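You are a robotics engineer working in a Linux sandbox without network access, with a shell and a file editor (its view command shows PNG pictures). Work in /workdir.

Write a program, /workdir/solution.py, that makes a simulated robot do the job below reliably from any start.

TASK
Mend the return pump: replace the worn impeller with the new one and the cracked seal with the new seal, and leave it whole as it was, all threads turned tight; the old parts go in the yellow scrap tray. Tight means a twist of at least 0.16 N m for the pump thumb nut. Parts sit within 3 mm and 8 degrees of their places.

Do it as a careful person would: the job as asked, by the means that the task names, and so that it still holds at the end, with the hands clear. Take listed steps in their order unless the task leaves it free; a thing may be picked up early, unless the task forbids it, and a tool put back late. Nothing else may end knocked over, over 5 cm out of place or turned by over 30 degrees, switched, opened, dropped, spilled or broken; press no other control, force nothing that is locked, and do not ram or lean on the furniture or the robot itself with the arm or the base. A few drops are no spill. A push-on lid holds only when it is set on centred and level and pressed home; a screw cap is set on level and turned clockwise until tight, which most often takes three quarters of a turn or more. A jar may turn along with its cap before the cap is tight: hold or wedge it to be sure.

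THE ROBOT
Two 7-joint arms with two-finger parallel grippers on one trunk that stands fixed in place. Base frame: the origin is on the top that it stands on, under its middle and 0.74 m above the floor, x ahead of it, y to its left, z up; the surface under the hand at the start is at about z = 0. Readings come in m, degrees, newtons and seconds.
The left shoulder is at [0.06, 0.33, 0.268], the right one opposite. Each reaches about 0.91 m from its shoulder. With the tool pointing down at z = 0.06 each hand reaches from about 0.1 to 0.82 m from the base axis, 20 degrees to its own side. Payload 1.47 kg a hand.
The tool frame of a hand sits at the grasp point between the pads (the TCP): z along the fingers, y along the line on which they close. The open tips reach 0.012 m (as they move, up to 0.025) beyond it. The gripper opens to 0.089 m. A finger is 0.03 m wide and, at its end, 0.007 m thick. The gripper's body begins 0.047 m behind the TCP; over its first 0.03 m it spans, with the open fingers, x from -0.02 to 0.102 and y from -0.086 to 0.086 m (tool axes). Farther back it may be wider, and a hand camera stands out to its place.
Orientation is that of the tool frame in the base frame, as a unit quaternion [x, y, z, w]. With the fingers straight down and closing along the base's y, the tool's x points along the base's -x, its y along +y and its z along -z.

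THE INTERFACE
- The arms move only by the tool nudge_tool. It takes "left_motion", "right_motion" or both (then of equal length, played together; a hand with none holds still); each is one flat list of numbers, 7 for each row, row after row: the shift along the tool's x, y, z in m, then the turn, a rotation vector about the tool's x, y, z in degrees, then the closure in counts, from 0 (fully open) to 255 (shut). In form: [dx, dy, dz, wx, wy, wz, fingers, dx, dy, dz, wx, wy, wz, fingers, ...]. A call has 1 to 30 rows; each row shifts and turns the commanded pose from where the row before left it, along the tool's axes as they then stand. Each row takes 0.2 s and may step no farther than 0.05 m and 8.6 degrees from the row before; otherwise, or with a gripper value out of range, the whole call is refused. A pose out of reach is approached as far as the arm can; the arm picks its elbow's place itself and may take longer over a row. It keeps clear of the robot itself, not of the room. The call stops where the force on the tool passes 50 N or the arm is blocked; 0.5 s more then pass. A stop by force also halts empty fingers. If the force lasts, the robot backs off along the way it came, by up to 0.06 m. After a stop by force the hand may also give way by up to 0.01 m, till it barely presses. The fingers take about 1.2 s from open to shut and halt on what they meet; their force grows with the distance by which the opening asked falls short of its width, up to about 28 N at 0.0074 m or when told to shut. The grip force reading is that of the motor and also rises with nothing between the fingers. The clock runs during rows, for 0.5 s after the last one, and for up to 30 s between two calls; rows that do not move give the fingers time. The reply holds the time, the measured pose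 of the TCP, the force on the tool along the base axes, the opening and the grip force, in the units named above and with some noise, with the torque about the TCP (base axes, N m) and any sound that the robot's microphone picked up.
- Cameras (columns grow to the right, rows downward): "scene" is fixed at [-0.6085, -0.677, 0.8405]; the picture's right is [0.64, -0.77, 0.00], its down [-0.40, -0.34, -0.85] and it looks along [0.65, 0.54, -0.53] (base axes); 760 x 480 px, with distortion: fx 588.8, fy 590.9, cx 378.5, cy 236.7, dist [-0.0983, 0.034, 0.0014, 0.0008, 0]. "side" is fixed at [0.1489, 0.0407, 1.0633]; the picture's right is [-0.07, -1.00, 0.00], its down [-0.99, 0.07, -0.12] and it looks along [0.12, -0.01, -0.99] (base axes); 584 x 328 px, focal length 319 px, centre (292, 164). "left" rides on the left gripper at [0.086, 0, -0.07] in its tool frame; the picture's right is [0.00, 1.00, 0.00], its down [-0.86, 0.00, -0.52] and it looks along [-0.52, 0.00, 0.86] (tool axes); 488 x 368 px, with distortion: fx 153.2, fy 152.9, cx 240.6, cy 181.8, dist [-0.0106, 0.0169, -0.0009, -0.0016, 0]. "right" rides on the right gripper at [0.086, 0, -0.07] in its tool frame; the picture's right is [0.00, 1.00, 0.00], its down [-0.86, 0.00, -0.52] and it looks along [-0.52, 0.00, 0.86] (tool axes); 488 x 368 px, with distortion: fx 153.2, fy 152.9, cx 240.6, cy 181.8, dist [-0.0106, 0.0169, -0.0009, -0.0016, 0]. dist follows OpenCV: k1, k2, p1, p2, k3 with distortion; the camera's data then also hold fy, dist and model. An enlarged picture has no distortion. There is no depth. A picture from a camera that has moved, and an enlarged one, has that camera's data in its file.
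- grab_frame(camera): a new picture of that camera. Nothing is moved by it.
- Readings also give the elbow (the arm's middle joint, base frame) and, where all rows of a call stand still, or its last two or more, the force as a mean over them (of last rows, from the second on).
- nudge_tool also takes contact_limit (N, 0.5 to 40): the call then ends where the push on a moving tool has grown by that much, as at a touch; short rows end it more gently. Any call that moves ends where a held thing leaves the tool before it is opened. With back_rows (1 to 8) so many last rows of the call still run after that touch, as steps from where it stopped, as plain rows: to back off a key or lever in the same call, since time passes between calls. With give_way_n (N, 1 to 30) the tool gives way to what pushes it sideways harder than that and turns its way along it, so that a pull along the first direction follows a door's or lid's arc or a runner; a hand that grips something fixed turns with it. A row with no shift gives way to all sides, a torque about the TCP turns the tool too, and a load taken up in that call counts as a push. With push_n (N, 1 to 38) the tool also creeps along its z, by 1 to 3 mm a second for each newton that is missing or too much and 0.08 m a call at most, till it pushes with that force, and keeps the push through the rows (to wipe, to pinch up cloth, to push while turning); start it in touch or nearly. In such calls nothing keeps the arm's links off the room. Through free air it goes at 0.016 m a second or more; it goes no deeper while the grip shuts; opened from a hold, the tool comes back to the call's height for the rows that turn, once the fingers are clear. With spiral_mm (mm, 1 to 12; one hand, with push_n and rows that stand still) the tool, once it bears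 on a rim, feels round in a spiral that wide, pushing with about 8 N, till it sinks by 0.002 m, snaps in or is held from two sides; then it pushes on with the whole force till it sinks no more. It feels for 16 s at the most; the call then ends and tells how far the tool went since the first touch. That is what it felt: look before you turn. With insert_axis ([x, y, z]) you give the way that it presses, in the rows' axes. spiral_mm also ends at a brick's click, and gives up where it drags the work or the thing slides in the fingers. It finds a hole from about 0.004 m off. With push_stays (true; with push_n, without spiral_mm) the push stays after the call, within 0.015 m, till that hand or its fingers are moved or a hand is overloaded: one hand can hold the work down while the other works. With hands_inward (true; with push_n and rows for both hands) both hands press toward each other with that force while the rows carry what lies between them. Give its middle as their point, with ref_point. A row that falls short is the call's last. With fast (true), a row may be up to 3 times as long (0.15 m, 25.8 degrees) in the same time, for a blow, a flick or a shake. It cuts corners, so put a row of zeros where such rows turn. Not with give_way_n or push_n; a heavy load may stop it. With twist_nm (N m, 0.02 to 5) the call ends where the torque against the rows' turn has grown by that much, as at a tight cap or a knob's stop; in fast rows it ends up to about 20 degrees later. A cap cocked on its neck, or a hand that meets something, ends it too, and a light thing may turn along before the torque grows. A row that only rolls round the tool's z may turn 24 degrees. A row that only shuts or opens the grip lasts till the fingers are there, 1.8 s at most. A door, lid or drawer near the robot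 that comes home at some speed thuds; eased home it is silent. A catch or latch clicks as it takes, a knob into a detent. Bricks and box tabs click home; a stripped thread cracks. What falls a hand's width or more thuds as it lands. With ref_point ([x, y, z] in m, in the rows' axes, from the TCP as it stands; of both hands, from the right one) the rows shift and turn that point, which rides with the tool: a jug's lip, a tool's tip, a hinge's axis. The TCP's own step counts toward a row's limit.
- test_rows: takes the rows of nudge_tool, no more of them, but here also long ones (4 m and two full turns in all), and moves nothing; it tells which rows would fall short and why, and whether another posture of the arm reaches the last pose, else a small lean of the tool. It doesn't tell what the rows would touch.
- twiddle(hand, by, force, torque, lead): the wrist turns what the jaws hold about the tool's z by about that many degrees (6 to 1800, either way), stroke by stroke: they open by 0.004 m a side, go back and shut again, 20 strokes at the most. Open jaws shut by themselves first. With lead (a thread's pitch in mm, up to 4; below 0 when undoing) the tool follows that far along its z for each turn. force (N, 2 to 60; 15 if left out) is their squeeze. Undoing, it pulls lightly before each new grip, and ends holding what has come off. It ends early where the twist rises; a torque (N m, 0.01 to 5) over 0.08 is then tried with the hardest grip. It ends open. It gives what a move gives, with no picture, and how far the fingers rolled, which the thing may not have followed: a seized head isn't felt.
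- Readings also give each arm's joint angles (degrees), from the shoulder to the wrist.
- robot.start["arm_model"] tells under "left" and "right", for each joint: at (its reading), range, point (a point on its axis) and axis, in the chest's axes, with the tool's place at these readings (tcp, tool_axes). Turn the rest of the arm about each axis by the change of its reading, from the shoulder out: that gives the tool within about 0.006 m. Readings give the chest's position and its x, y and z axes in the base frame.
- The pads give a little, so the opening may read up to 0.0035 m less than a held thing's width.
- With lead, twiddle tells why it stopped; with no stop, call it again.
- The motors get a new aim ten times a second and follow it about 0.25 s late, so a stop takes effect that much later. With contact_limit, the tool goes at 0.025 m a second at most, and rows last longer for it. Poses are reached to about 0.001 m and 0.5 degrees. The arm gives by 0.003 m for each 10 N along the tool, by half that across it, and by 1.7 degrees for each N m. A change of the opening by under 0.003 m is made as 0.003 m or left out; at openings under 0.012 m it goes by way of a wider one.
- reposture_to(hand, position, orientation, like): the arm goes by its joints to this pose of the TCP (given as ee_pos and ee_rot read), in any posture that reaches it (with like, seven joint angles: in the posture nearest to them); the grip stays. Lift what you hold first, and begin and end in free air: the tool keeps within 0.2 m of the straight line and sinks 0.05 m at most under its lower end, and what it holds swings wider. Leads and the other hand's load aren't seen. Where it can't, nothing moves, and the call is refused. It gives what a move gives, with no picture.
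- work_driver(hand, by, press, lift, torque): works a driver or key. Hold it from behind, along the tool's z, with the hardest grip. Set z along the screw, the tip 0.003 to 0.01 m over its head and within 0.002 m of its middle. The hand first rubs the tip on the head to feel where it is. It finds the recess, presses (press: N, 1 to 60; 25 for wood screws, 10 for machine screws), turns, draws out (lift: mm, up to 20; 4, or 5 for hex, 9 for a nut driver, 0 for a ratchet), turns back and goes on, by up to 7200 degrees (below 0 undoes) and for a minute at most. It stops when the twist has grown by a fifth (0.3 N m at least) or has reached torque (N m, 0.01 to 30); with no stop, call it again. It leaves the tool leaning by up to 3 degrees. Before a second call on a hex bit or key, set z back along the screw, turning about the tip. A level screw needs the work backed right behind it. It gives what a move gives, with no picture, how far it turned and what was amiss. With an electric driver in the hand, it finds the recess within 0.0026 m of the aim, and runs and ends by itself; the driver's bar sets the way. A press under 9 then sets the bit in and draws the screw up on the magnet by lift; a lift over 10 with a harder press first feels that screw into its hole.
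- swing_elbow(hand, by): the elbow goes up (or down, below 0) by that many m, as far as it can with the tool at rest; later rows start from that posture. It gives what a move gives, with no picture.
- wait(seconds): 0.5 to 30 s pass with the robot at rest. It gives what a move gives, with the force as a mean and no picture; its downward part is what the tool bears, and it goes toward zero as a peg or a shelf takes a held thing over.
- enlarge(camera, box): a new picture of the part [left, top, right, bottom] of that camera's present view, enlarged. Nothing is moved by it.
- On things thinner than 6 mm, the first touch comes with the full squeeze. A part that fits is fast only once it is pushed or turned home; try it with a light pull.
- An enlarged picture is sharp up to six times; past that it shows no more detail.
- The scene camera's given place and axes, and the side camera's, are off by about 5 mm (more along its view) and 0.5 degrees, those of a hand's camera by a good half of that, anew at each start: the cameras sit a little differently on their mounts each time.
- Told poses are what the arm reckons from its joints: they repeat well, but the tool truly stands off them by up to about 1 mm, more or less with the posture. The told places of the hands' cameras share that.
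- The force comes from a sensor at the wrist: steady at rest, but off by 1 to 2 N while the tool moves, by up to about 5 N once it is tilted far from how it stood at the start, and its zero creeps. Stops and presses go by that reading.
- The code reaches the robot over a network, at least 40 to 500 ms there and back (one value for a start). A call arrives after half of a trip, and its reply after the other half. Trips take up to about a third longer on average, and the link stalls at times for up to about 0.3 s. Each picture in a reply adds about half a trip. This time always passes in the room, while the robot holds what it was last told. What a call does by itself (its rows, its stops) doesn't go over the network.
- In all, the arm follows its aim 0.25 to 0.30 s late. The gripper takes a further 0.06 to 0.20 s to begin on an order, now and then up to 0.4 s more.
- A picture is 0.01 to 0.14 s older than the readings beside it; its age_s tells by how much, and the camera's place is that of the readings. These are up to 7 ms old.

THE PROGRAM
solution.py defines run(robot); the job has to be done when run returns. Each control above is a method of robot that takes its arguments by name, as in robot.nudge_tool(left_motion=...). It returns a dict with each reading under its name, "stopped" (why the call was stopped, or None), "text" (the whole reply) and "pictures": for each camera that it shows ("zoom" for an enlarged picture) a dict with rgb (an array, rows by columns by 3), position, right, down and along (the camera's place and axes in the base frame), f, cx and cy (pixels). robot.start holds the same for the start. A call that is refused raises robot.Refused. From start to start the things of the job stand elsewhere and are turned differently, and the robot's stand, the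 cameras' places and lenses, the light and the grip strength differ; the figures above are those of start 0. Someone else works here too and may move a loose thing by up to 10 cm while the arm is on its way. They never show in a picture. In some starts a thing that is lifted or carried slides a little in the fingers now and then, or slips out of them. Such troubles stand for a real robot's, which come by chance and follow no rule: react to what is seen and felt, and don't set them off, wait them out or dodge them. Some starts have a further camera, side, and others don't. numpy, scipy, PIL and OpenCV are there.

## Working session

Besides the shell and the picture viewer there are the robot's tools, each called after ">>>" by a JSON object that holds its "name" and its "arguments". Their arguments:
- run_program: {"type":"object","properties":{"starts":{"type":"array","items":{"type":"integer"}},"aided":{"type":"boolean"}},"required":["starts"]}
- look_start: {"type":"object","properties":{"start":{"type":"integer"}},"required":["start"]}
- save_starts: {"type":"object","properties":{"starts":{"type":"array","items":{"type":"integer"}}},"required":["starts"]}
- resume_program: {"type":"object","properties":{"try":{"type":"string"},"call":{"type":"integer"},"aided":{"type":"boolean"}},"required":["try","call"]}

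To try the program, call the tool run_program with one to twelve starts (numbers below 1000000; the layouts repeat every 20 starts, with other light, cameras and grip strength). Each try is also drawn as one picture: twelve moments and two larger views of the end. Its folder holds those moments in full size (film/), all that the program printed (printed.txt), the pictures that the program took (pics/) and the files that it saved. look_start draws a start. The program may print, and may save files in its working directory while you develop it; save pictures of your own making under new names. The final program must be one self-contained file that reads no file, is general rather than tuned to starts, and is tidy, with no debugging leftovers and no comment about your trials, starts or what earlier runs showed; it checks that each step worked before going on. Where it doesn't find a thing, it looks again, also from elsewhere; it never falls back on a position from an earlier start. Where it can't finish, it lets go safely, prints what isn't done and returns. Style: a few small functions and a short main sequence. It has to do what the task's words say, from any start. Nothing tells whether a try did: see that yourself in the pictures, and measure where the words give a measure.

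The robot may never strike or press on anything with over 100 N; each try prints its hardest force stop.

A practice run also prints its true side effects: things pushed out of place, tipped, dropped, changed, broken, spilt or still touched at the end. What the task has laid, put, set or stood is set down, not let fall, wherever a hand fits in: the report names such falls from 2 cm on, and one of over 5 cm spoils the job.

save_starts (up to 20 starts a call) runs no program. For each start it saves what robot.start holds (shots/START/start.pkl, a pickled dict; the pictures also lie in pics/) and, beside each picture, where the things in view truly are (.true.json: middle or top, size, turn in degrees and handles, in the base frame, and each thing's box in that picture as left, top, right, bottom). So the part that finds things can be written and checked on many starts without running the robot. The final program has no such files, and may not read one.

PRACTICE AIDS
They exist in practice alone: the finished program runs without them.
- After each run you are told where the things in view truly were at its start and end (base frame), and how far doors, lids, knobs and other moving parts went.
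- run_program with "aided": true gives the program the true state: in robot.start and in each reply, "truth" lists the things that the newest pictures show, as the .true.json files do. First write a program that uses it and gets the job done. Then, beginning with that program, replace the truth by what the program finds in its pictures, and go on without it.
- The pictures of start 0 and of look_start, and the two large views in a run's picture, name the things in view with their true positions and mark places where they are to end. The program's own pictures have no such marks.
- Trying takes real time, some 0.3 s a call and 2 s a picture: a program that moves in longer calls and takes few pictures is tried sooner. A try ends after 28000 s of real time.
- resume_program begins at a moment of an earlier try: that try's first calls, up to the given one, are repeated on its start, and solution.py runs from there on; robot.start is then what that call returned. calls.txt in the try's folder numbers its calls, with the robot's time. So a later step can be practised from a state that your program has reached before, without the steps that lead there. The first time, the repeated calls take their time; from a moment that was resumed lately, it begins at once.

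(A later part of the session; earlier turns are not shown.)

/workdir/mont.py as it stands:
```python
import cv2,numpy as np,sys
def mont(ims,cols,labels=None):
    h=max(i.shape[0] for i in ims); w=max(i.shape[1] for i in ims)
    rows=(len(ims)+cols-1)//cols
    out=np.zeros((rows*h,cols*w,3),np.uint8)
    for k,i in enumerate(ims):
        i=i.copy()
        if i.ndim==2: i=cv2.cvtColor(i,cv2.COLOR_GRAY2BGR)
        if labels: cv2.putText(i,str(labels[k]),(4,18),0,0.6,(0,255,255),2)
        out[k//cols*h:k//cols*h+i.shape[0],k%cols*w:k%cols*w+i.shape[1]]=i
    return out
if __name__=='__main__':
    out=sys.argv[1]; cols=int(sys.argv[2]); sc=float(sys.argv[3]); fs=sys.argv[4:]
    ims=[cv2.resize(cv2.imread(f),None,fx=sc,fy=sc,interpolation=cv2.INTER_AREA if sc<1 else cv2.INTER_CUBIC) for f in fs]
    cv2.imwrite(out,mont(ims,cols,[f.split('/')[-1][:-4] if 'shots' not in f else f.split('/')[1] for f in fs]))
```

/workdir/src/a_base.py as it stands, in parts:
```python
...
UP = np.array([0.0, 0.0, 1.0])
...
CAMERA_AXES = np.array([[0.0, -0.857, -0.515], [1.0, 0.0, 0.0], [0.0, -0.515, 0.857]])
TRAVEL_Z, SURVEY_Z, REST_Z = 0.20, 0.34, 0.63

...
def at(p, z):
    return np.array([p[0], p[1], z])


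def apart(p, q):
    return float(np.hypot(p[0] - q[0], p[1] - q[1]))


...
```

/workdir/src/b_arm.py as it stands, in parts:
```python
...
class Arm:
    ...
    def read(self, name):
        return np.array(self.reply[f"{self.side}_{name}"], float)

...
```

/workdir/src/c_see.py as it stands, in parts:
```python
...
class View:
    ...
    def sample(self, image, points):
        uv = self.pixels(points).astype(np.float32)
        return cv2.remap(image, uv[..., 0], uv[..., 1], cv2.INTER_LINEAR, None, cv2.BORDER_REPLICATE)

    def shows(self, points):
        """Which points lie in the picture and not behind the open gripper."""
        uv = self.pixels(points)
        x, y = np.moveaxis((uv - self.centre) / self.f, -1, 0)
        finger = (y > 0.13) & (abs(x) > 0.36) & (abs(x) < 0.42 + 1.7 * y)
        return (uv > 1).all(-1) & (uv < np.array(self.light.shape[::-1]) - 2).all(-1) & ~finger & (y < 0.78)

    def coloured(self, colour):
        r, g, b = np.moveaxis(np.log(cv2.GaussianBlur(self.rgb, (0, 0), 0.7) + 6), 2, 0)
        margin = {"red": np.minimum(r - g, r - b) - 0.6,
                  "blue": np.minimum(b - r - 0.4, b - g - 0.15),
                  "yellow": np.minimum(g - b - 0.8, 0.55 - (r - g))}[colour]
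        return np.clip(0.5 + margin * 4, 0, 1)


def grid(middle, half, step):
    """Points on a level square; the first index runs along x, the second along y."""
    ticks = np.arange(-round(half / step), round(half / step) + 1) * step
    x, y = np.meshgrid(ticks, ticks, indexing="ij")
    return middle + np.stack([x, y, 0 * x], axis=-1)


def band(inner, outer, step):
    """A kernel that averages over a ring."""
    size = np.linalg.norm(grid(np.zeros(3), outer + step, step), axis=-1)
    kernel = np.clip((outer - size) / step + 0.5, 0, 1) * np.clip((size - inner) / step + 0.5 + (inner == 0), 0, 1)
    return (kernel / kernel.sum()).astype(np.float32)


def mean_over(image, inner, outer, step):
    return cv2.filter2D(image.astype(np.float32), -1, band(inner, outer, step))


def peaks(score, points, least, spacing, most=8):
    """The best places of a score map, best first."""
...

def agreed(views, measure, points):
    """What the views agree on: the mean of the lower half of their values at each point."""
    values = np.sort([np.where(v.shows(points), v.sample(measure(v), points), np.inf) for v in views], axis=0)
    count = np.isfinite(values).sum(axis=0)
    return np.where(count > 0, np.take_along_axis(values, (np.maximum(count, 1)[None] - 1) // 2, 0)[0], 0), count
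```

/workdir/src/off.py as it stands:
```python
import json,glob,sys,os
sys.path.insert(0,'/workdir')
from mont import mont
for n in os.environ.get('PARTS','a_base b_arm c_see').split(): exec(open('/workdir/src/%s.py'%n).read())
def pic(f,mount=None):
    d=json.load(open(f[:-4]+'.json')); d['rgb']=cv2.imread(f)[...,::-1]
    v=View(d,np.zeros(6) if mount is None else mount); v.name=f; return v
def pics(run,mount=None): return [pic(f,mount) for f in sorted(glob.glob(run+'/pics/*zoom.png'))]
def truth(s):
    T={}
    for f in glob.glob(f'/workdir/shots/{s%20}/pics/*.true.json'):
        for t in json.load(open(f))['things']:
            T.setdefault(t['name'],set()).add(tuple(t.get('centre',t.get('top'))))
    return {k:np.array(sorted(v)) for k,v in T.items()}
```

View /workdir/v/a.png

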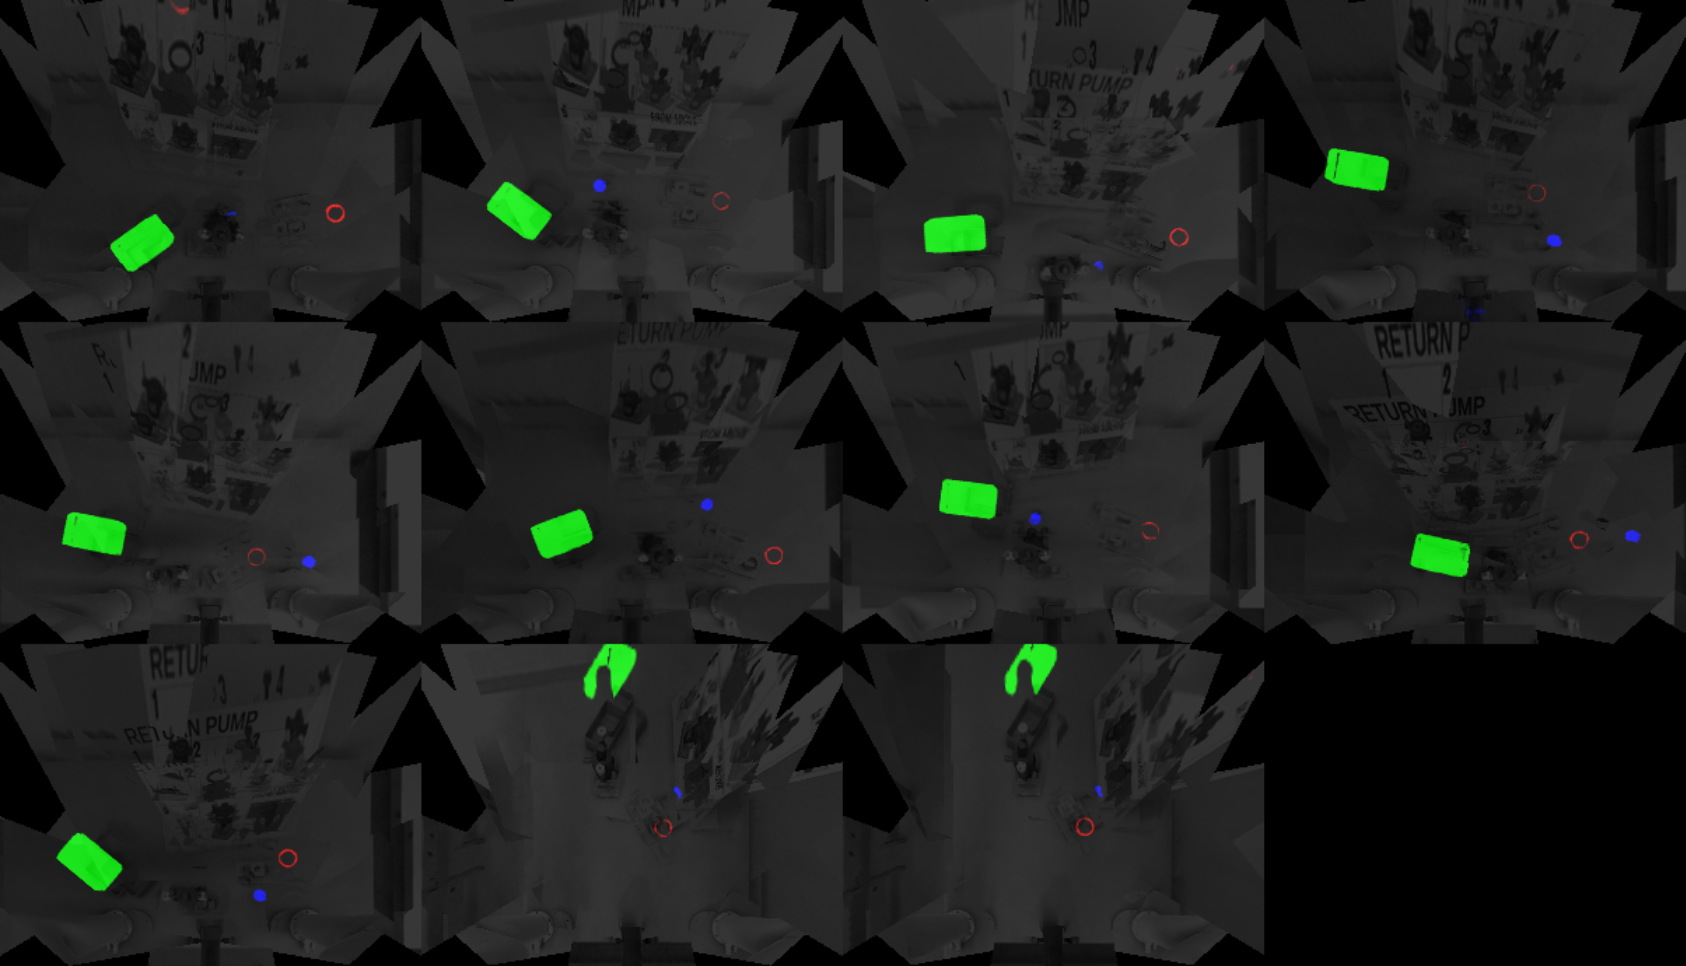

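```bash
cd /workdir/src; python3 - <<'EOF'
s=open('c_see.py').read()
s=s[:s.index("def agreed(")]
s+='''class Survey:
    """What wide views from above tell of the table: where things are, and how high it is piled."""

    STEP = 0.004

    def __init__(self, views):
        self.views = views
        self.points = grid(np.array([0.45, 0.0, 0.0]), 0.56, self.STEP)
        seen = np.array([v.shows(self.points) for v in views])
        edges = np.array([self.busy(v) for v in views])
        self.clutter = (edges & seen).sum(axis=0) > (~edges & seen).sum(axis=0)
        self.robot = np.any([np.linalg.norm(self.points - at(p, 0), axis=-1) < r for p, r, _ in ROBOT_POSTS], axis=0)
        self.clutter &= ~self.robot
        self.height = np.clip(1.3 * self.distance_to(~self.clutter), 0.03, 0.27) * self.clutter
        self.unseen = ~seen.any(axis=0)

    def distance_to(self, mask):
        return cv2.distanceTransform((~mask).astype(np.uint8), cv2.DIST_L2, 5) * self.STEP

    def busy(self, view):
        slope = np.hypot(*np.gradient(cv2.GaussianBlur(view.light, (0, 0), 1.0)))
        edges = (view.sample(slope, self.points) > 0.028).astype(np.uint8)
        disc = (band(0, 0.026, self.STEP) > 0).astype(np.uint8)
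        return cv2.morphologyEx(edges, cv2.MORPH_CLOSE, disc) > 0

    def places(self, measure, z, inner, outer, least):
        """Where the views show most of a measure on a ring or disc at height z, best first."""
        points = self.points + z * UP
        seen = np.array([v.shows(points) for v in self.views])
        values = np.array([v.sample(measure(v), points) for v in self.views])
        score = mean_over((values * seen).sum(axis=0) / (seen.sum(axis=0) + 0.5), inner, outer, self.STEP)
        return peaks(score * ~self.robot * (self.height < 0.12), points, least, 2 * outer + 0.02), score
'''
open('c_see.py','w').write(s)
s=open('a_base.py').read()
s=s.replace('TRAVEL_Z, SURVEY_Z, REST_Z = 0.20, 0.34, 0.63','''ROBOT_POSTS = [((0.06, 0.33), 0.065, 0.4), ((0.06, -0.33), 0.065, 0.4), ((0.0, 0.0), 0.055, 0.13)]
TRAVEL_Z, SURVEY_Z = 0.20, 0.34''')
open('a_base.py','w').write(s)
EOF
cd ..; cat > /tmp/t2.py <<'EOF'
exec(open('/workdir/src/off.py').read())
ims=[]
for s in [0,1,2,3,5,6,7,8,9,13,33]:
    V=pics(f'/workdir/runs/022_start{s}')[:4]; T=truth(s)
    S=Survey(V); out='%2d'%s
    def dark(v): return np.clip((np.median(v.light[:200])-v.light-0.1)/0.4,0,1)
    for nm,tr,k in(('pump',T['pump thumb nut'].mean(0),(dark,0.105,0,0.028,0.2)),('seal',T['new seal'][0],(lambda v:v.coloured('red'),0.02,0.02,0.028,0.04)),('imp',T['new impeller'][0],(lambda v:v.coloured('blue'),0.04,0,0.018,0.04)),('tray',T['svc scrap'][0],(lambda v:v.coloured('yellow'),0.015,0,0.08,0.1))):
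        P,sc=S.places(*k)
        out+=' | '+nm+' '+' '.join('%.0f(%.2f)'%(1e3*apart(p,tr),sc[np.linalg.norm(S.points-at(p,0),axis=-1)<0.001][0]) for p in P[:3])
    print(out)
    im=np.dstack([S.unseen*80+S.robot*150,S.clutter*60,S.height*900])
    ims.append(im.astype(np.uint8)[::-1,::-1])
cv2.imwrite('v/a.png',cv2.resize(mont(ims,4),None,fx=1.4,fy=1.4))
EOF
python3 /tmp/t2.py
```

```text
 0 | pump 311(0.78) 17(0.75) 262(0.70) | seal 2(0.63) 786(0.13) 704(0.07) | imp 2(0.42) 569(0.06) | tray 4(0.64)
 1 | pump 300(0.81) 401(0.79) 4(0.78) | seal 3(0.33) | imp 2(0.81) 607(0.24) 582(0.17) | tray 6(0.65)
 2 | pump 282(0.73) 188(0.66) 24(0.65) | seal 4(0.45) 595(0.08) | imp 6(0.33) 760(0.17) 588(0.05) | tray 1(0.64)
 3 | pump 314(0.83) 599(0.79) 606(0.78) | seal 1(0.21) | imp 1(0.86) 687(0.33) 580(0.22) | tray 5(0.65)
 5 | pump 622(0.84) 612(0.79) 604(0.77) | seal 1(0.37) 415(0.06) | imp 2(0.80) 780(0.19) 506(0.17) | tray 4(0.63)
 6 | pump 305(0.77) 290(0.66) 6(0.66) | seal 8(0.36) | imp 6(0.67) 568(0.05) | tray 3(0.64)
 7 | pump 312(0.80) 8(0.78) 398(0.77) | seal 2(0.36) | imp 2(0.62) 666(0.12) 653(0.10) | tray 1(0.65)
 8 | pump 246(0.72) 4(0.69) 260(0.66) | seal 8(0.48) 459(0.11) 526(0.08) | imp 6(0.70) 444(0.16) 373(0.11) | tray 4(0.61)
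 9 | pump 599(0.78) 603(0.77) 219(0.75) | seal 0(0.51) | imp 3(0.80) 771(0.19) 591(0.07) | tray 7(0.66)
13 | pump 299(0.73) 596(0.67) 634(0.67) | seal 1(0.38) | imp 8(0.38) | tray 9(0.48)
33 | pump 424(0.77) 304(0.76) 592(0.72) | seal 3(0.41) | imp 8(0.34) | tray 10(0.47)
```

View /workdir/v/a.png

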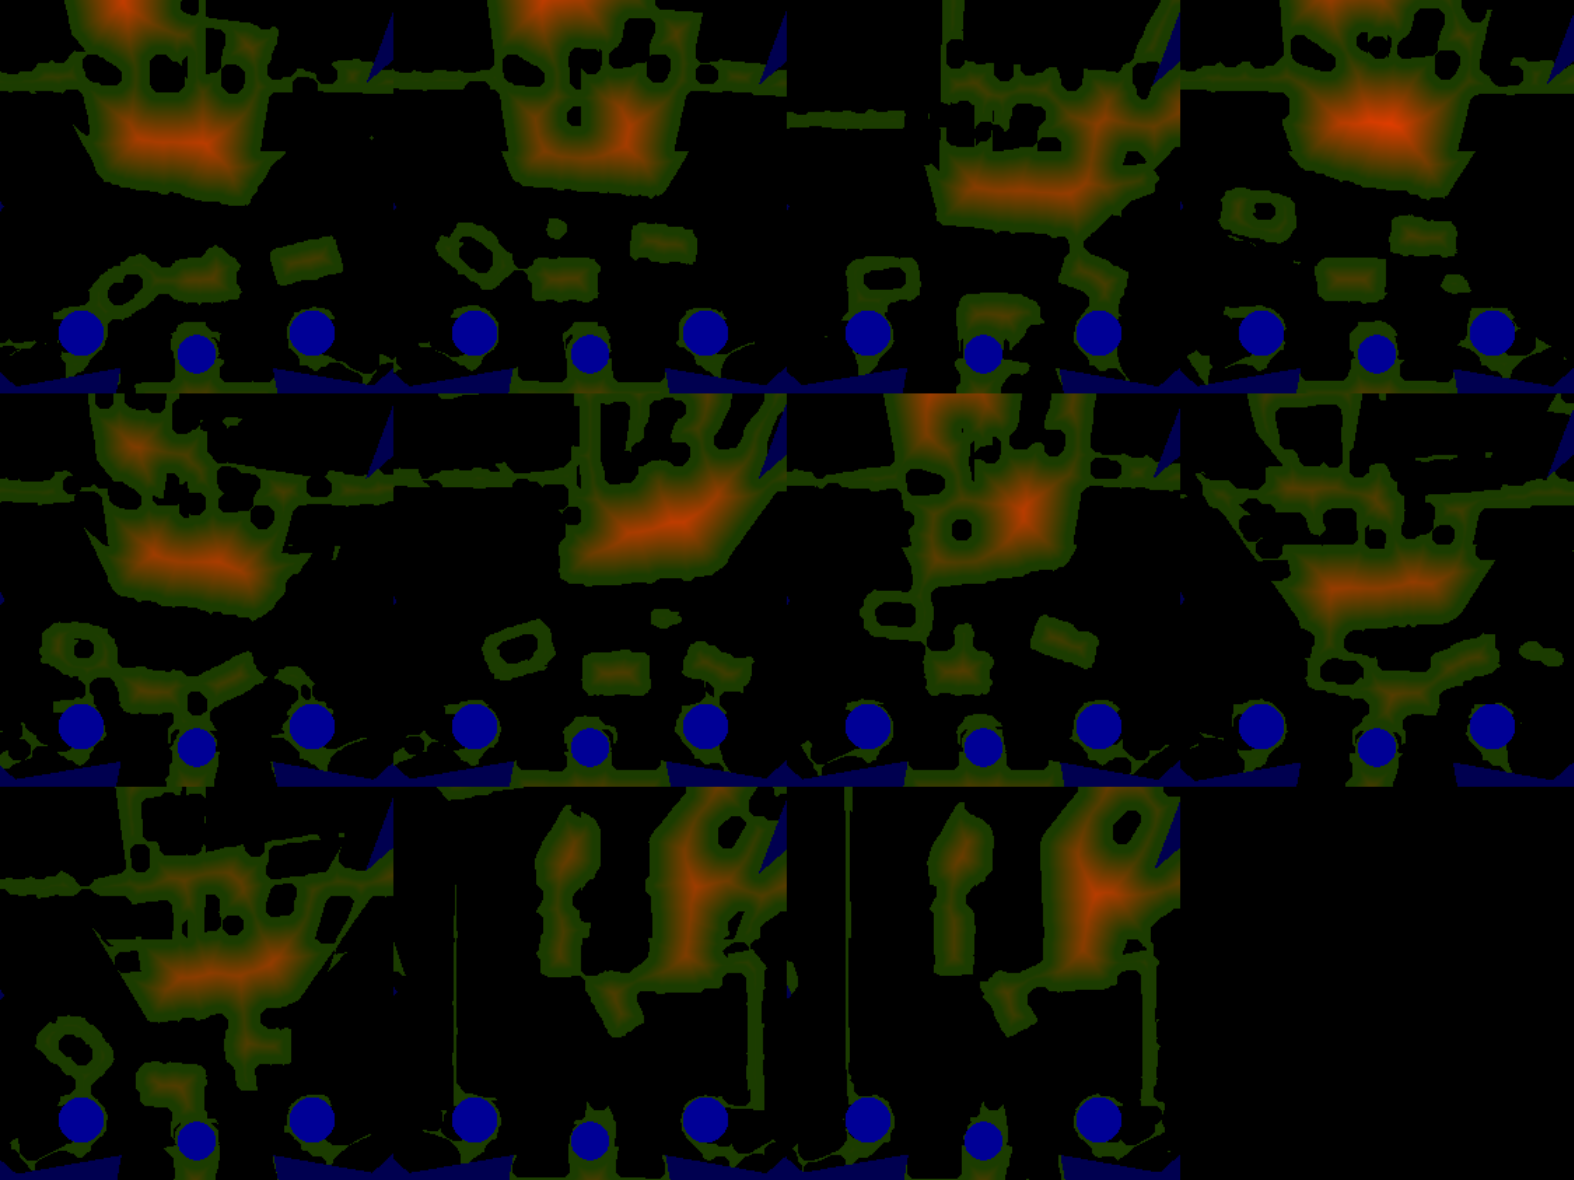

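```bash
cd /workdir; ls; ls src; wc -l src/*; cat src/a_base.py src/b_arm.py
```

```text
body.py
geo.py
lg
lib0.py
mont.py
pics
runs
shots
solution.py
src
start0
summ.py
v
a_base.py
b_arm.py
c_see.py
off.py
t_collect.py
t_post.py
t_reach.py
   67 src/a_base.py
   99 src/b_arm.py
  152 src/c_see.py
   14 src/off.py
   50 src/t_collect.py
   41 src/t_post.py
   33 src/t_reach.py
  456 total
"""Mend the return pump: new impeller and seal in, old ones to the scrap tray, nuts tight."""
import cv2
import numpy as np
from scipy.optimize import least_squares
from scipy.spatial.transform import Rotation

UP = np.array([0.0, 0.0, 1.0])

# The robot (m).
SHOULDERS = {"left": np.array([0.06, 0.33, 0.268]), "right": np.array([0.06, -0.33, 0.268])}
WRIST_LENGTH = 0.268
FULL_GAP = 0.0888
CAMERA_IN_TOOL = np.array([0.086, 0.0, -0.07])
CAMERA_AXES = np.array([[0.0, -0.857, -0.515], [1.0, 0.0, 0.0], [0.0, -0.515, 0.857]])
ROBOT_POSTS = [((0.06, 0.33), 0.065, 0.4), ((0.06, -0.33), 0.065, 0.4), ((0.0, 0.0), 0.055, 0.13)]
TRAVEL_Z, SURVEY_Z = 0.20, 0.34

# The parts (m).
STUD_SPAN, STUD_TOP = 0.096, 0.119
NUT_TOP, NUT_HEIGHT, NUT_HOLE = 0.126, 0.017, 0.003


class Trouble(Exception):
    """A step did not work."""


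# ---------------------------------------------------------------- geometry

def turn(axis, degrees):
    return Rotation.from_euler(axis, degrees, degrees=True).as_matrix()


def pointing_down(yaw):
    """Axes of a tool that points down; its camera looks toward the heading yaw."""
    return turn("z", yaw) @ np.diag([-1.0, 1.0, -1.0])


def heading(v):
    return float(np.degrees(np.arctan2(v[1], v[0])))


def toward(degrees):
    return turn("z", degrees)[:, 0]


def yaw_of(axes):
    return heading(axes[:, 1]) - 90


def wrap(degrees, period=360):
    return (degrees + period / 2) % period - period / 2


def at(p, z):
    return np.array([p[0], p[1], z])


def apart(p, q):
    return float(np.hypot(p[0] - q[0], p[1] - q[1]))


def rotvec(matrix):
    return Rotation.from_matrix(matrix).as_rotvec()


def rotmat(vector):
    return Rotation.from_rotvec(vector).as_matrix()


# ---------------------------------------------------------------- one arm

class Arm:
    """One arm with its gripper and camera; keeps track of the pose it was told to hold."""

    def __init__(self, robot, side):
        self.robot, self.side, self.shoulder = robot, side, SHOULDERS[side]
        self.reply = robot.start
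        self.aim = self.pose()
        self.gap_asked = self.read("finger_gap")
        self.mount = np.zeros(6)

    def read(self, name):
        return np.array(self.reply[f"{self.side}_{name}"], float)

    def pose(self):
        return self.read("ee_pos"), Rotation.from_quat(self.read("ee_rot")).as_matrix()

    def bearing(self, p):
        return heading(p - self.shoulder)

    def wrist_angle(self):
        """The last joint: 0 with the camera on the side away from the shoulder."""
        return self.read("joint angles")[6] * (1 if self.side == "right" else -1)

    def yaw_for(self, p, wrist):
        return self.bearing(p) + 180 - wrist

    def path(self, start, goal, step, wrist):
        """Poses from start to goal, round the arm's own base and within the wrist's range."""
        (p0, r0), (p1, r1) = start, goal
        swing = wrap(self.bearing(p1) - self.bearing(p0))
        spin = wrap(yaw_of(r1) - yaw_of(r0))
        if abs(wrist + swing - spin) > 195:
            spin += 360 * np.sign(wrist + swing - spin)
        tilt = rotvec(r0.T @ turn("z", -spin) @ r1)
        angle = abs(spin) + np.degrees(np.linalg.norm(tilt))
        least = min(0.26, apart(p0, self.shoulder), apart(p1, self.shoulder))
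        line = [p + toward(self.bearing(p)) * max(0, least - apart(p, self.shoulder))
                for p in np.linspace(p0, p1, 41)]
        length = np.r_[0, np.cumsum(np.linalg.norm(np.diff(line, axis=0), axis=1) + 1e-9)]
        count = int(np.ceil(max(length[-1] / step, angle / 8.3, 1)))
        poses = [(np.array([np.interp(t * length[-1], length, c) for c in np.transpose(line)]),
                  turn("z", t * spin) @ r0 @ rotmat(t * tilt))
                 for t in np.linspace(0, 1, count + 1)[1:]]
        return poses, wrist + swing - spin

    def rows(self, poses):
        counts = float(np.clip(255 * (1 - self.gap_asked / FULL_GAP), 0, 255))
        flat = []
        for (p0, r0), (p1, r1) in zip([self.aim] + poses, poses):
            flat += [*(r0.T @ (p1 - p0)), *np.degrees(rotvec(r0.T @ r1)), counts]
        return {f"{self.side}_motion": [float(v) for v in flat]}

    def follow(self, poses, **limits):
        """Go through the poses; returns why the arm stopped, or None."""
        for i in range(0, len(poses), 30):
            part = poses[i:i + 30]
            self.reply = self.robot.nudge_tool(**self.rows(part), **limits)
            if self.reply["stopped"] or "push_n" in limits:
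                self.aim = self.pose()
                return self.reply["stopped"]
            self.aim = part[-1]
        if np.linalg.norm(self.read("force")) < 2:
            (p, r), (p_true, r_true) = self.aim, self.pose()
            share = 0.4 if np.linalg.norm(p_true - p) < 0.0015 else 1
            self.aim = p + share * (p_true - p), r @ rotmat(0.4 * rotvec(r.T @ r_true))
        return None

    def move(self, p, axes=None, step=0.04, **limits):
        goal = np.array(p, float), self.aim[1] if axes is None else axes
        return self.follow(self.path(self.aim, goal, step, self.wrist_angle())[0], **limits)

    def can_reach(self, *goals):
        start, wrist, poses = self.aim, self.wrist_angle(), []
        for goal in goals:
            more, wrist = self.path(start, goal, 0.04, wrist)
            poses += more[::-1][::max(1, len(more) // 5)][::-1]
            start = goal
        return "fall short" not in self.robot.test_rows(**self.rows(poses))["text"]

    def fingers(self, gap):
        self.gap_asked = gap
        self.follow([self.aim])
        return float(self.read("finger_gap"))

    def look(self, p=None, radius=None):
        """A picture of the surroundings of p, or of all that the camera sees."""
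        box = np.array([0, 0, 488, 368])
        if p is not None:
            tcp, axes = self.pose()
            x, y, z = CAMERA_AXES.T @ (axes.T @ (p - tcp) - CAMERA_IN_TOOL)
            half = np.minimum(153 * radius / z * np.array([4 / 3, 1]), [244, 184])
            middle = np.clip(np.array([241, 182]) + 153 * np.array([x, y]) / z, half, box[2:] - half)
            box = np.r_[middle - half, middle + half]
        reply = self.robot.enlarge(camera=self.side, box=[int(v) for v in box])
        return View(reply["pictures"]["zoom"], self.mount)
```

```bash
cd /workdir; cat src/c_see.py src/off.py src/t_post.py; cat /tmp/t1.py; cat /tmp/t2.py
```

```text
# ---------------------------------------------------------------- pictures

class View:
    """A hand camera's picture. mount is how far that camera sits off its told place."""

    def __init__(self, picture, mount):
        self.rgb = picture["rgb"].astype(np.float32)
        self.f, self.centre = picture["f"], np.array([picture["cx"], picture["cy"]])
        self.place, self.mount = np.array(picture["position"], float), mount
        self.axes = rotmat(rotvec(np.transpose([picture[k] for k in ("right", "down", "along")])))
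        self.light = np.log(self.rgb.mean(axis=2) + 8)

    def camera(self):
        return self.place + self.axes @ self.mount[:3], self.axes @ rotmat(self.mount[3:])

    def pixels(self, points):
        place, axes = self.camera()
        local = (points - place) @ axes
        return self.centre + self.f * local[..., :2] / np.maximum(local[..., 2:], 1e-3)

    def on_level(self, pixel, z):
        place, axes = self.camera()
        ray = axes @ np.r_[(pixel - self.centre) / self.f, 1]
        return place + ray * (z - place[2]) / ray[2]

    def sample(self, image, points):
        uv = self.pixels(points).astype(np.float32)
        return cv2.remap(image, uv[..., 0], uv[..., 1], cv2.INTER_LINEAR, None, cv2.BORDER_REPLICATE)

    def shows(self, points):
        """Which points lie in the picture and not behind the open gripper."""
        uv = self.pixels(points)
        x, y = np.moveaxis((uv - self.centre) / self.f, -1, 0)
        finger = (y > 0.13) & (abs(x) > 0.36) & (abs(x) < 0.42 + 1.7 * y)
        return (uv > 1).all(-1) & (uv < np.array(self.light.shape[::-1]) - 2).all(-1) & ~finger & (y < 0.78)

    def coloured(self, colour):
        r, g, b = np.moveaxis(np.log(cv2.GaussianBlur(self.rgb, (0, 0), 0.7) + 6), 2, 0)
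        margin = {"red": np.minimum(r - g, r - b) - 0.6,
                  "blue": np.minimum(b - r - 0.4, b - g - 0.15),
                  "yellow": np.minimum(g - b - 0.8, 0.55 - (r - g))}[colour]
        return np.clip(0.5 + margin * 4, 0, 1)


def grid(middle, half, step):
    """Points on a level square; the first index runs along x, the second along y."""
    ticks = np.arange(-round(half / step), round(half / step) + 1) * step
    x, y = np.meshgrid(ticks, ticks, indexing="ij")
    return middle + np.stack([x, y, 0 * x], axis=-1)


def band(inner, outer, step):
    """A kernel that averages over a ring."""
    size = np.linalg.norm(grid(np.zeros(3), outer + step, step), axis=-1)
    kernel = np.clip((outer - size) / step + 0.5, 0, 1) * np.clip((size - inner) / step + 0.5 + (inner == 0), 0, 1)
    return (kernel / kernel.sum()).astype(np.float32)


def mean_over(image, inner, outer, step):
    return cv2.filter2D(image.astype(np.float32), -1, band(inner, outer, step))


def peaks(score, points, least, spacing, most=8):
    """The best places of a score map, best first."""
    found, score = [], score.copy()
    while len(found) < most and score.max() > least:
        found.append(points[np.unravel_index(score.argmax(), score.shape)])
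        score[np.linalg.norm(points - found[-1], axis=-1) < spacing] = -np.inf
    return found


def hole_score(view, points, radius):
    """About 1 at the middle of a dark round hole of this radius, whatever the light."""
    step = points[1, 0, 0] - points[0, 0, 0]
    light = cv2.GaussianBlur(view.sample(view.light, points), (0, 0), max(1, 0.0003 / step))
    slope = np.array(np.gradient(light, step))
    slope /= np.hypot(*slope) + 30
    kernel = band(radius - 0.0004, radius + 0.0004, step)
    out = grid(np.zeros(3), step * (len(kernel) // 2), step) / radius
    return sum(cv2.filter2D(slope[k], -1, (kernel * out[..., k]).astype(np.float32)) for k in (0, 1))


def fit_circle(view, image, middle, radius, reach):
    """Middle, radius and share seen of the level circle near this one where image rises outward."""
    spokes = np.array([toward(a) for a in range(0, 360, 6)])
    ticks = np.linspace(radius - reach, radius + reach, 81)
    rise = np.gradient(cv2.GaussianBlur(view.sample(image, middle + spokes[:, None] * ticks[:, None]),
                                        (0, 1), 0.00015 / (reach / 40)), axis=1)
    edge = middle + spokes * ticks[rise.argmax(axis=1)][:, None]
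    clear = rise.max(axis=1) > 0.25 * np.percentile(rise.max(axis=1), 70)

    def miss(c):
        return (np.linalg.norm(edge[:, :2] - c[:2], axis=1) - c[2]) * clear / 0.0001

    c = np.r_[middle[:2], radius]
    for width in (5, 1.5):
        c = least_squares(miss, c, loss="cauchy", f_scale=width, x_scale=0.001).x
    return at(c, middle[2]), c[2], float(np.mean(clear & (abs(miss(c)) < 3)))


def find_holes(view, middle, half, radius):
    """Middles of the dark round holes of this radius on the level of middle."""
    points = grid(middle, half, 0.0004)
    found = []
    for guess in peaks(hole_score(view, points, radius), points, 0.45, 0.01):
        centre, size, share = fit_circle(view, view.light, guess, radius, 0.0012)
        if share > 0.55 and abs(size / radius - 1) < 0.2:
            found.append(centre)
    return found


def find_hole_pair(view, middle, half, radius):
    """Two holes as far apart as the studs, or None."""
    holes = find_holes(view, middle, half, radius)
    pairs = [(p, q) for i, p in enumerate(holes) for q in holes[:i] if abs(apart(p, q) / STUD_SPAN - 1) < 0.08]
    return np.array(min(pairs, key=lambda pair: apart(sum(pair) / 2, middle))) if pairs else None


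class Survey:
    """What wide views from above tell of the table: where things are, and how high it is piled."""

    STEP = 0.004

    def __init__(self, views):
        self.views = views
        self.points = grid(np.array([0.45, 0.0, 0.0]), 0.56, self.STEP)
        seen = np.array([v.shows(self.points) for v in views])
        edges = np.array([self.busy(v) for v in views])
        self.clutter = (edges & seen).sum(axis=0) > (~edges & seen).sum(axis=0)
        self.robot = np.any([np.linalg.norm(self.points - at(p, 0), axis=-1) < r for p, r, _ in ROBOT_POSTS], axis=0)
        self.clutter &= ~self.robot
        self.height = np.clip(1.3 * self.distance_to(~self.clutter), 0.03, 0.27) * self.clutter
        self.unseen = ~seen.any(axis=0)

    def distance_to(self, mask):
        return cv2.distanceTransform((~mask).astype(np.uint8), cv2.DIST_L2, 5) * self.STEP

    def busy(self, view):
        slope = np.hypot(*np.gradient(cv2.GaussianBlur(view.light, (0, 0), 1.0)))
        edges = (view.sample(slope, self.points) > 0.028).astype(np.uint8)
        disc = (band(0, 0.026, self.STEP) > 0).astype(np.uint8)
        return cv2.morphologyEx(edges, cv2.MORPH_CLOSE, disc) > 0

    def places(self, measure, z, inner, outer, least):
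        """Where the views show most of a measure on a ring or disc at height z, best first."""
        points = self.points + z * UP
        seen = np.array([v.shows(points) for v in self.views])
        values = np.array([v.sample(measure(v), points) for v in self.views])
        score = mean_over((values * seen).sum(axis=0) / (seen.sum(axis=0) + 0.5), inner, outer, self.STEP)
        return peaks(score * ~self.robot * (self.height < 0.12), points, least, 2 * outer + 0.02), score
import json,glob,sys,os
sys.path.insert(0,'/workdir')
from mont import mont
for n in os.environ.get('PARTS','a_base b_arm c_see').split(): exec(open('/workdir/src/%s.py'%n).read())
def pic(f,mount=None):
    d=json.load(open(f[:-4]+'.json')); d['rgb']=cv2.imread(f)[...,::-1]
    v=View(d,np.zeros(6) if mount is None else mount); v.name=f; return v
def pics(run,mount=None): return [pic(f,mount) for f in sorted(glob.glob(run+'/pics/*zoom.png'))]
def truth(s):
    T={}
    for f in glob.glob(f'/workdir/shots/{s%20}/pics/*.true.json'):
        for t in json.load(open(f))['things']:
            T.setdefault(t['name'],set()).add(tuple(t.get('centre',t.get('top'))))
    return {k:np.array(sorted(v)) for k,v in T.items()}


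def run(robot):
    import re
    f = open('log.txt', 'w')
    def log(*a): print(*a, file=f, flush=True)
    L, R = Arm(robot, 'left'), Arm(robot, 'right')
    def show(a, tag, p=None):
        log(tag, a.side, np.round(a.pose()[0] - (a.aim[0] if p is None else p), 4), a.read('joint angles').round(), a.read('elbow'), a.reply['clock'], a.reply['stopped'] or '', [l for l in a.reply['text'].split('\n') if not l.startswith(('left_', 'right_', 'chest', 'clock'))])
    def rep(a, p, w, pitch=0):
        p = np.array(p, float); axes = pointing_down(a.yaw_for(p, w)) @ turn('y', pitch); s = 1 if a.side == 'right' else -1
        try:
            a.reply = robot.reposture_to(hand=a.side, position=p.tolist(), orientation=Rotation.from_matrix(axes).as_quat().tolist(), like=[s * a.bearing(p), 0, 0, 100, 0, 80, s * w])
        except robot.Refused as e: log('refused', e); return
        a.aim = p, axes; show(a, 'rep')
    def rest(a): rep(a, at(a.shoulder + 0.48 * toward(-25 * np.sign(a.shoulder[1])), 0.85), 0, 70)
    def why(a, *goals):
        start, wrist, poses = a.aim, a.wrist_angle(), []
        for goal in goals:
            more, wrist = a.path(start, goal, 0.04, wrist)
            poses += more[::-1][::max(1, len(more) // 5)][::-1]; start = goal
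        t = robot.test_rows(**a.rows(poses))['text']
        if 'fall short' not in t: return '   ok  '
        m = re.search(r'row \d+: (.*?); short by ([\d.]+)', t)
        k = 'O' if 'other arm' in m[1] else 'B' if 'body' in m[1] else 'J' if 'joint' in m[1] else 'S' if 'itself' in m[1] else '?'
        if k == '?': log(t)
        return '%s%.3f ' % (k, float(m[2]))
    rest(R); rest(L)
    rep(L, [0.2, -0.12, 0.34], 110); rest(L)
    rep(R, [0.36, 0, 0.34], 47); rep(R, [0.42, 0, 0.34], -118); rep(R, [0.2, 0.12, 0.34], -118)
    p = np.array([0.25, -0.03, 0.2]); R.move(p, pointing_down(R.yaw_for(p, -100))); show(R, 'move')
    R.reply = robot.swing_elbow(hand='right', by=0.3); show(R, 'swing')
    R.move(p, pointing_down(R.yaw_for(p, 0))); show(R, 'move')
    R.reply = robot.swing_elbow(hand='right', by=0.3); show(R, 'swing')
    for t in [(0.11, 0.018, 0.14), (0.11, -0.078, 0.14), (0.11, -0.03, 0.1), (0.11, -0.03, 0.34), (0.11, 0.07, 0.14), (0.16, -0.128, 0.14), (0.11, -0.128, 0.14)]:
        t = np.array(t)
        log('  ', t, *[why(R, (at(t, 0.2), pointing_down(R.yaw_for(t, w))), (t, pointing_down(R.yaw_for(t, w)))) for w in (-135, -110, -90, -45, 0, 45, 90, 110, 135)])
    rest(R); rep(L, [0.25, -0.05, 0.25], 0)
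    for t in [(0.204, -0.33, 0.04), (0.16, -0.26, 0.064), (0.14, -0.22, 0.04), (0.082, -0.178, 0.064), (0.057, -0.09, 0.064), (0.12, -0.129, 0.064), (0.2, -0.28, 0.064)]:
        t = np.array(t)
        log('  ', t, *[why(L, (at(t, 0.2), pointing_down(L.yaw_for(t, w))), (t, pointing_down(L.yaw_for(t, w)))) for w in (-135, -110, -90, -45, 0, 45, 90, 110, 135)])
exec(open('/workdir/src/off.py').read())
import time
for s in [0,1,2,3,5,6,7,8,9,13,33]:
    m=np.zeros(6); V=pics(f'/workdir/runs/022_start{s}',m); N=truth(s)['pump thumb nut'].copy(); N[:,2]=NUT_TOP; c=N.mean(0)
    obs=[]; t=time.time(); info=[]
    for v in V[4:9]:
        p=find_hole_pair(v,c,0.08,NUT_HOLE)
        if p is None: info.append('none'); continue
        if apart(p[0],N[0])>0.03: p=p[::-1]
        obs.append((v,v.pixels(p)))
        info.append('%.2f/%.2f'%(fit_circle(v,v.light,p[0],0.003,0.0012)[1]*1e3,fit_circle(v,v.light,p[0],0.003,0.0012)[2]))
    def res(x):
        m[:]=x[:6]; P=x[6:].reshape(2,2)
        return np.r_[np.ravel([[v.on_level(u,NUT_TOP)[:2]-q for u,q in zip(uv,P)] for v,uv in obs])/0.0002, x[:3]/0.003, x[3:6]/0.005, (apart(*P)-STUD_SPAN)/0.0001]
    r=least_squares(res,np.r_[np.zeros(6),N[:,:2].ravel()],x_scale=0.001); x=r.x
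    print(s,'%.1fs'%(time.time()-t),'mount',(x[:3]*1e3).round(1),np.degrees(x[3:6]).round(2),'err',((x[6:]-N[:,:2].ravel())*1e3).round(1),'rms %.2f max %.2f'%(np.sqrt(np.mean(r.fun[:-7]**2))*0.2,abs(r.fun[:-7]).max()*0.2),info)
exec(open('/workdir/src/off.py').read())
ims=[]
for s in [0,1,2,3,5,6,7,8,9,13,33]:
    V=pics(f'/workdir/runs/022_start{s}')[:4]; T=truth(s)
    S=Survey(V); out='%2d'%s
    def dark(v): return np.clip((np.median(v.light[:200])-v.light-0.1)/0.4,0,1)
    for nm,tr,k in(('pump',T['pump thumb nut'].mean(0),(dark,0.105,0,0.028,0.2)),('seal',T['new seal'][0],(lambda v:v.coloured('red'),0.02,0.02,0.028,0.04)),('imp',T['new impeller'][0],(lambda v:v.coloured('blue'),0.04,0,0.018,0.04)),('tray',T['svc scrap'][0],(lambda v:v.coloured('yellow'),0.015,0,0.08,0.1))):
        P,sc=S.places(*k)
        out+=' | '+nm+' '+' '.join('%.0f(%.2f)'%(1e3*apart(p,tr),sc[np.linalg.norm(S.points-at(p,0),axis=-1)<0.001][0]) for p in P[:3])
    print(out)
    im=np.dstack([S.unseen*80+S.robot*150,S.clutter*60,S.height*900])
    ims.append(im.astype(np.uint8)[::-1,::-1])
cv2.imwrite('v/a.png',cv2.resize(mont(ims,4),None,fx=1.4,fy=1.4))
```

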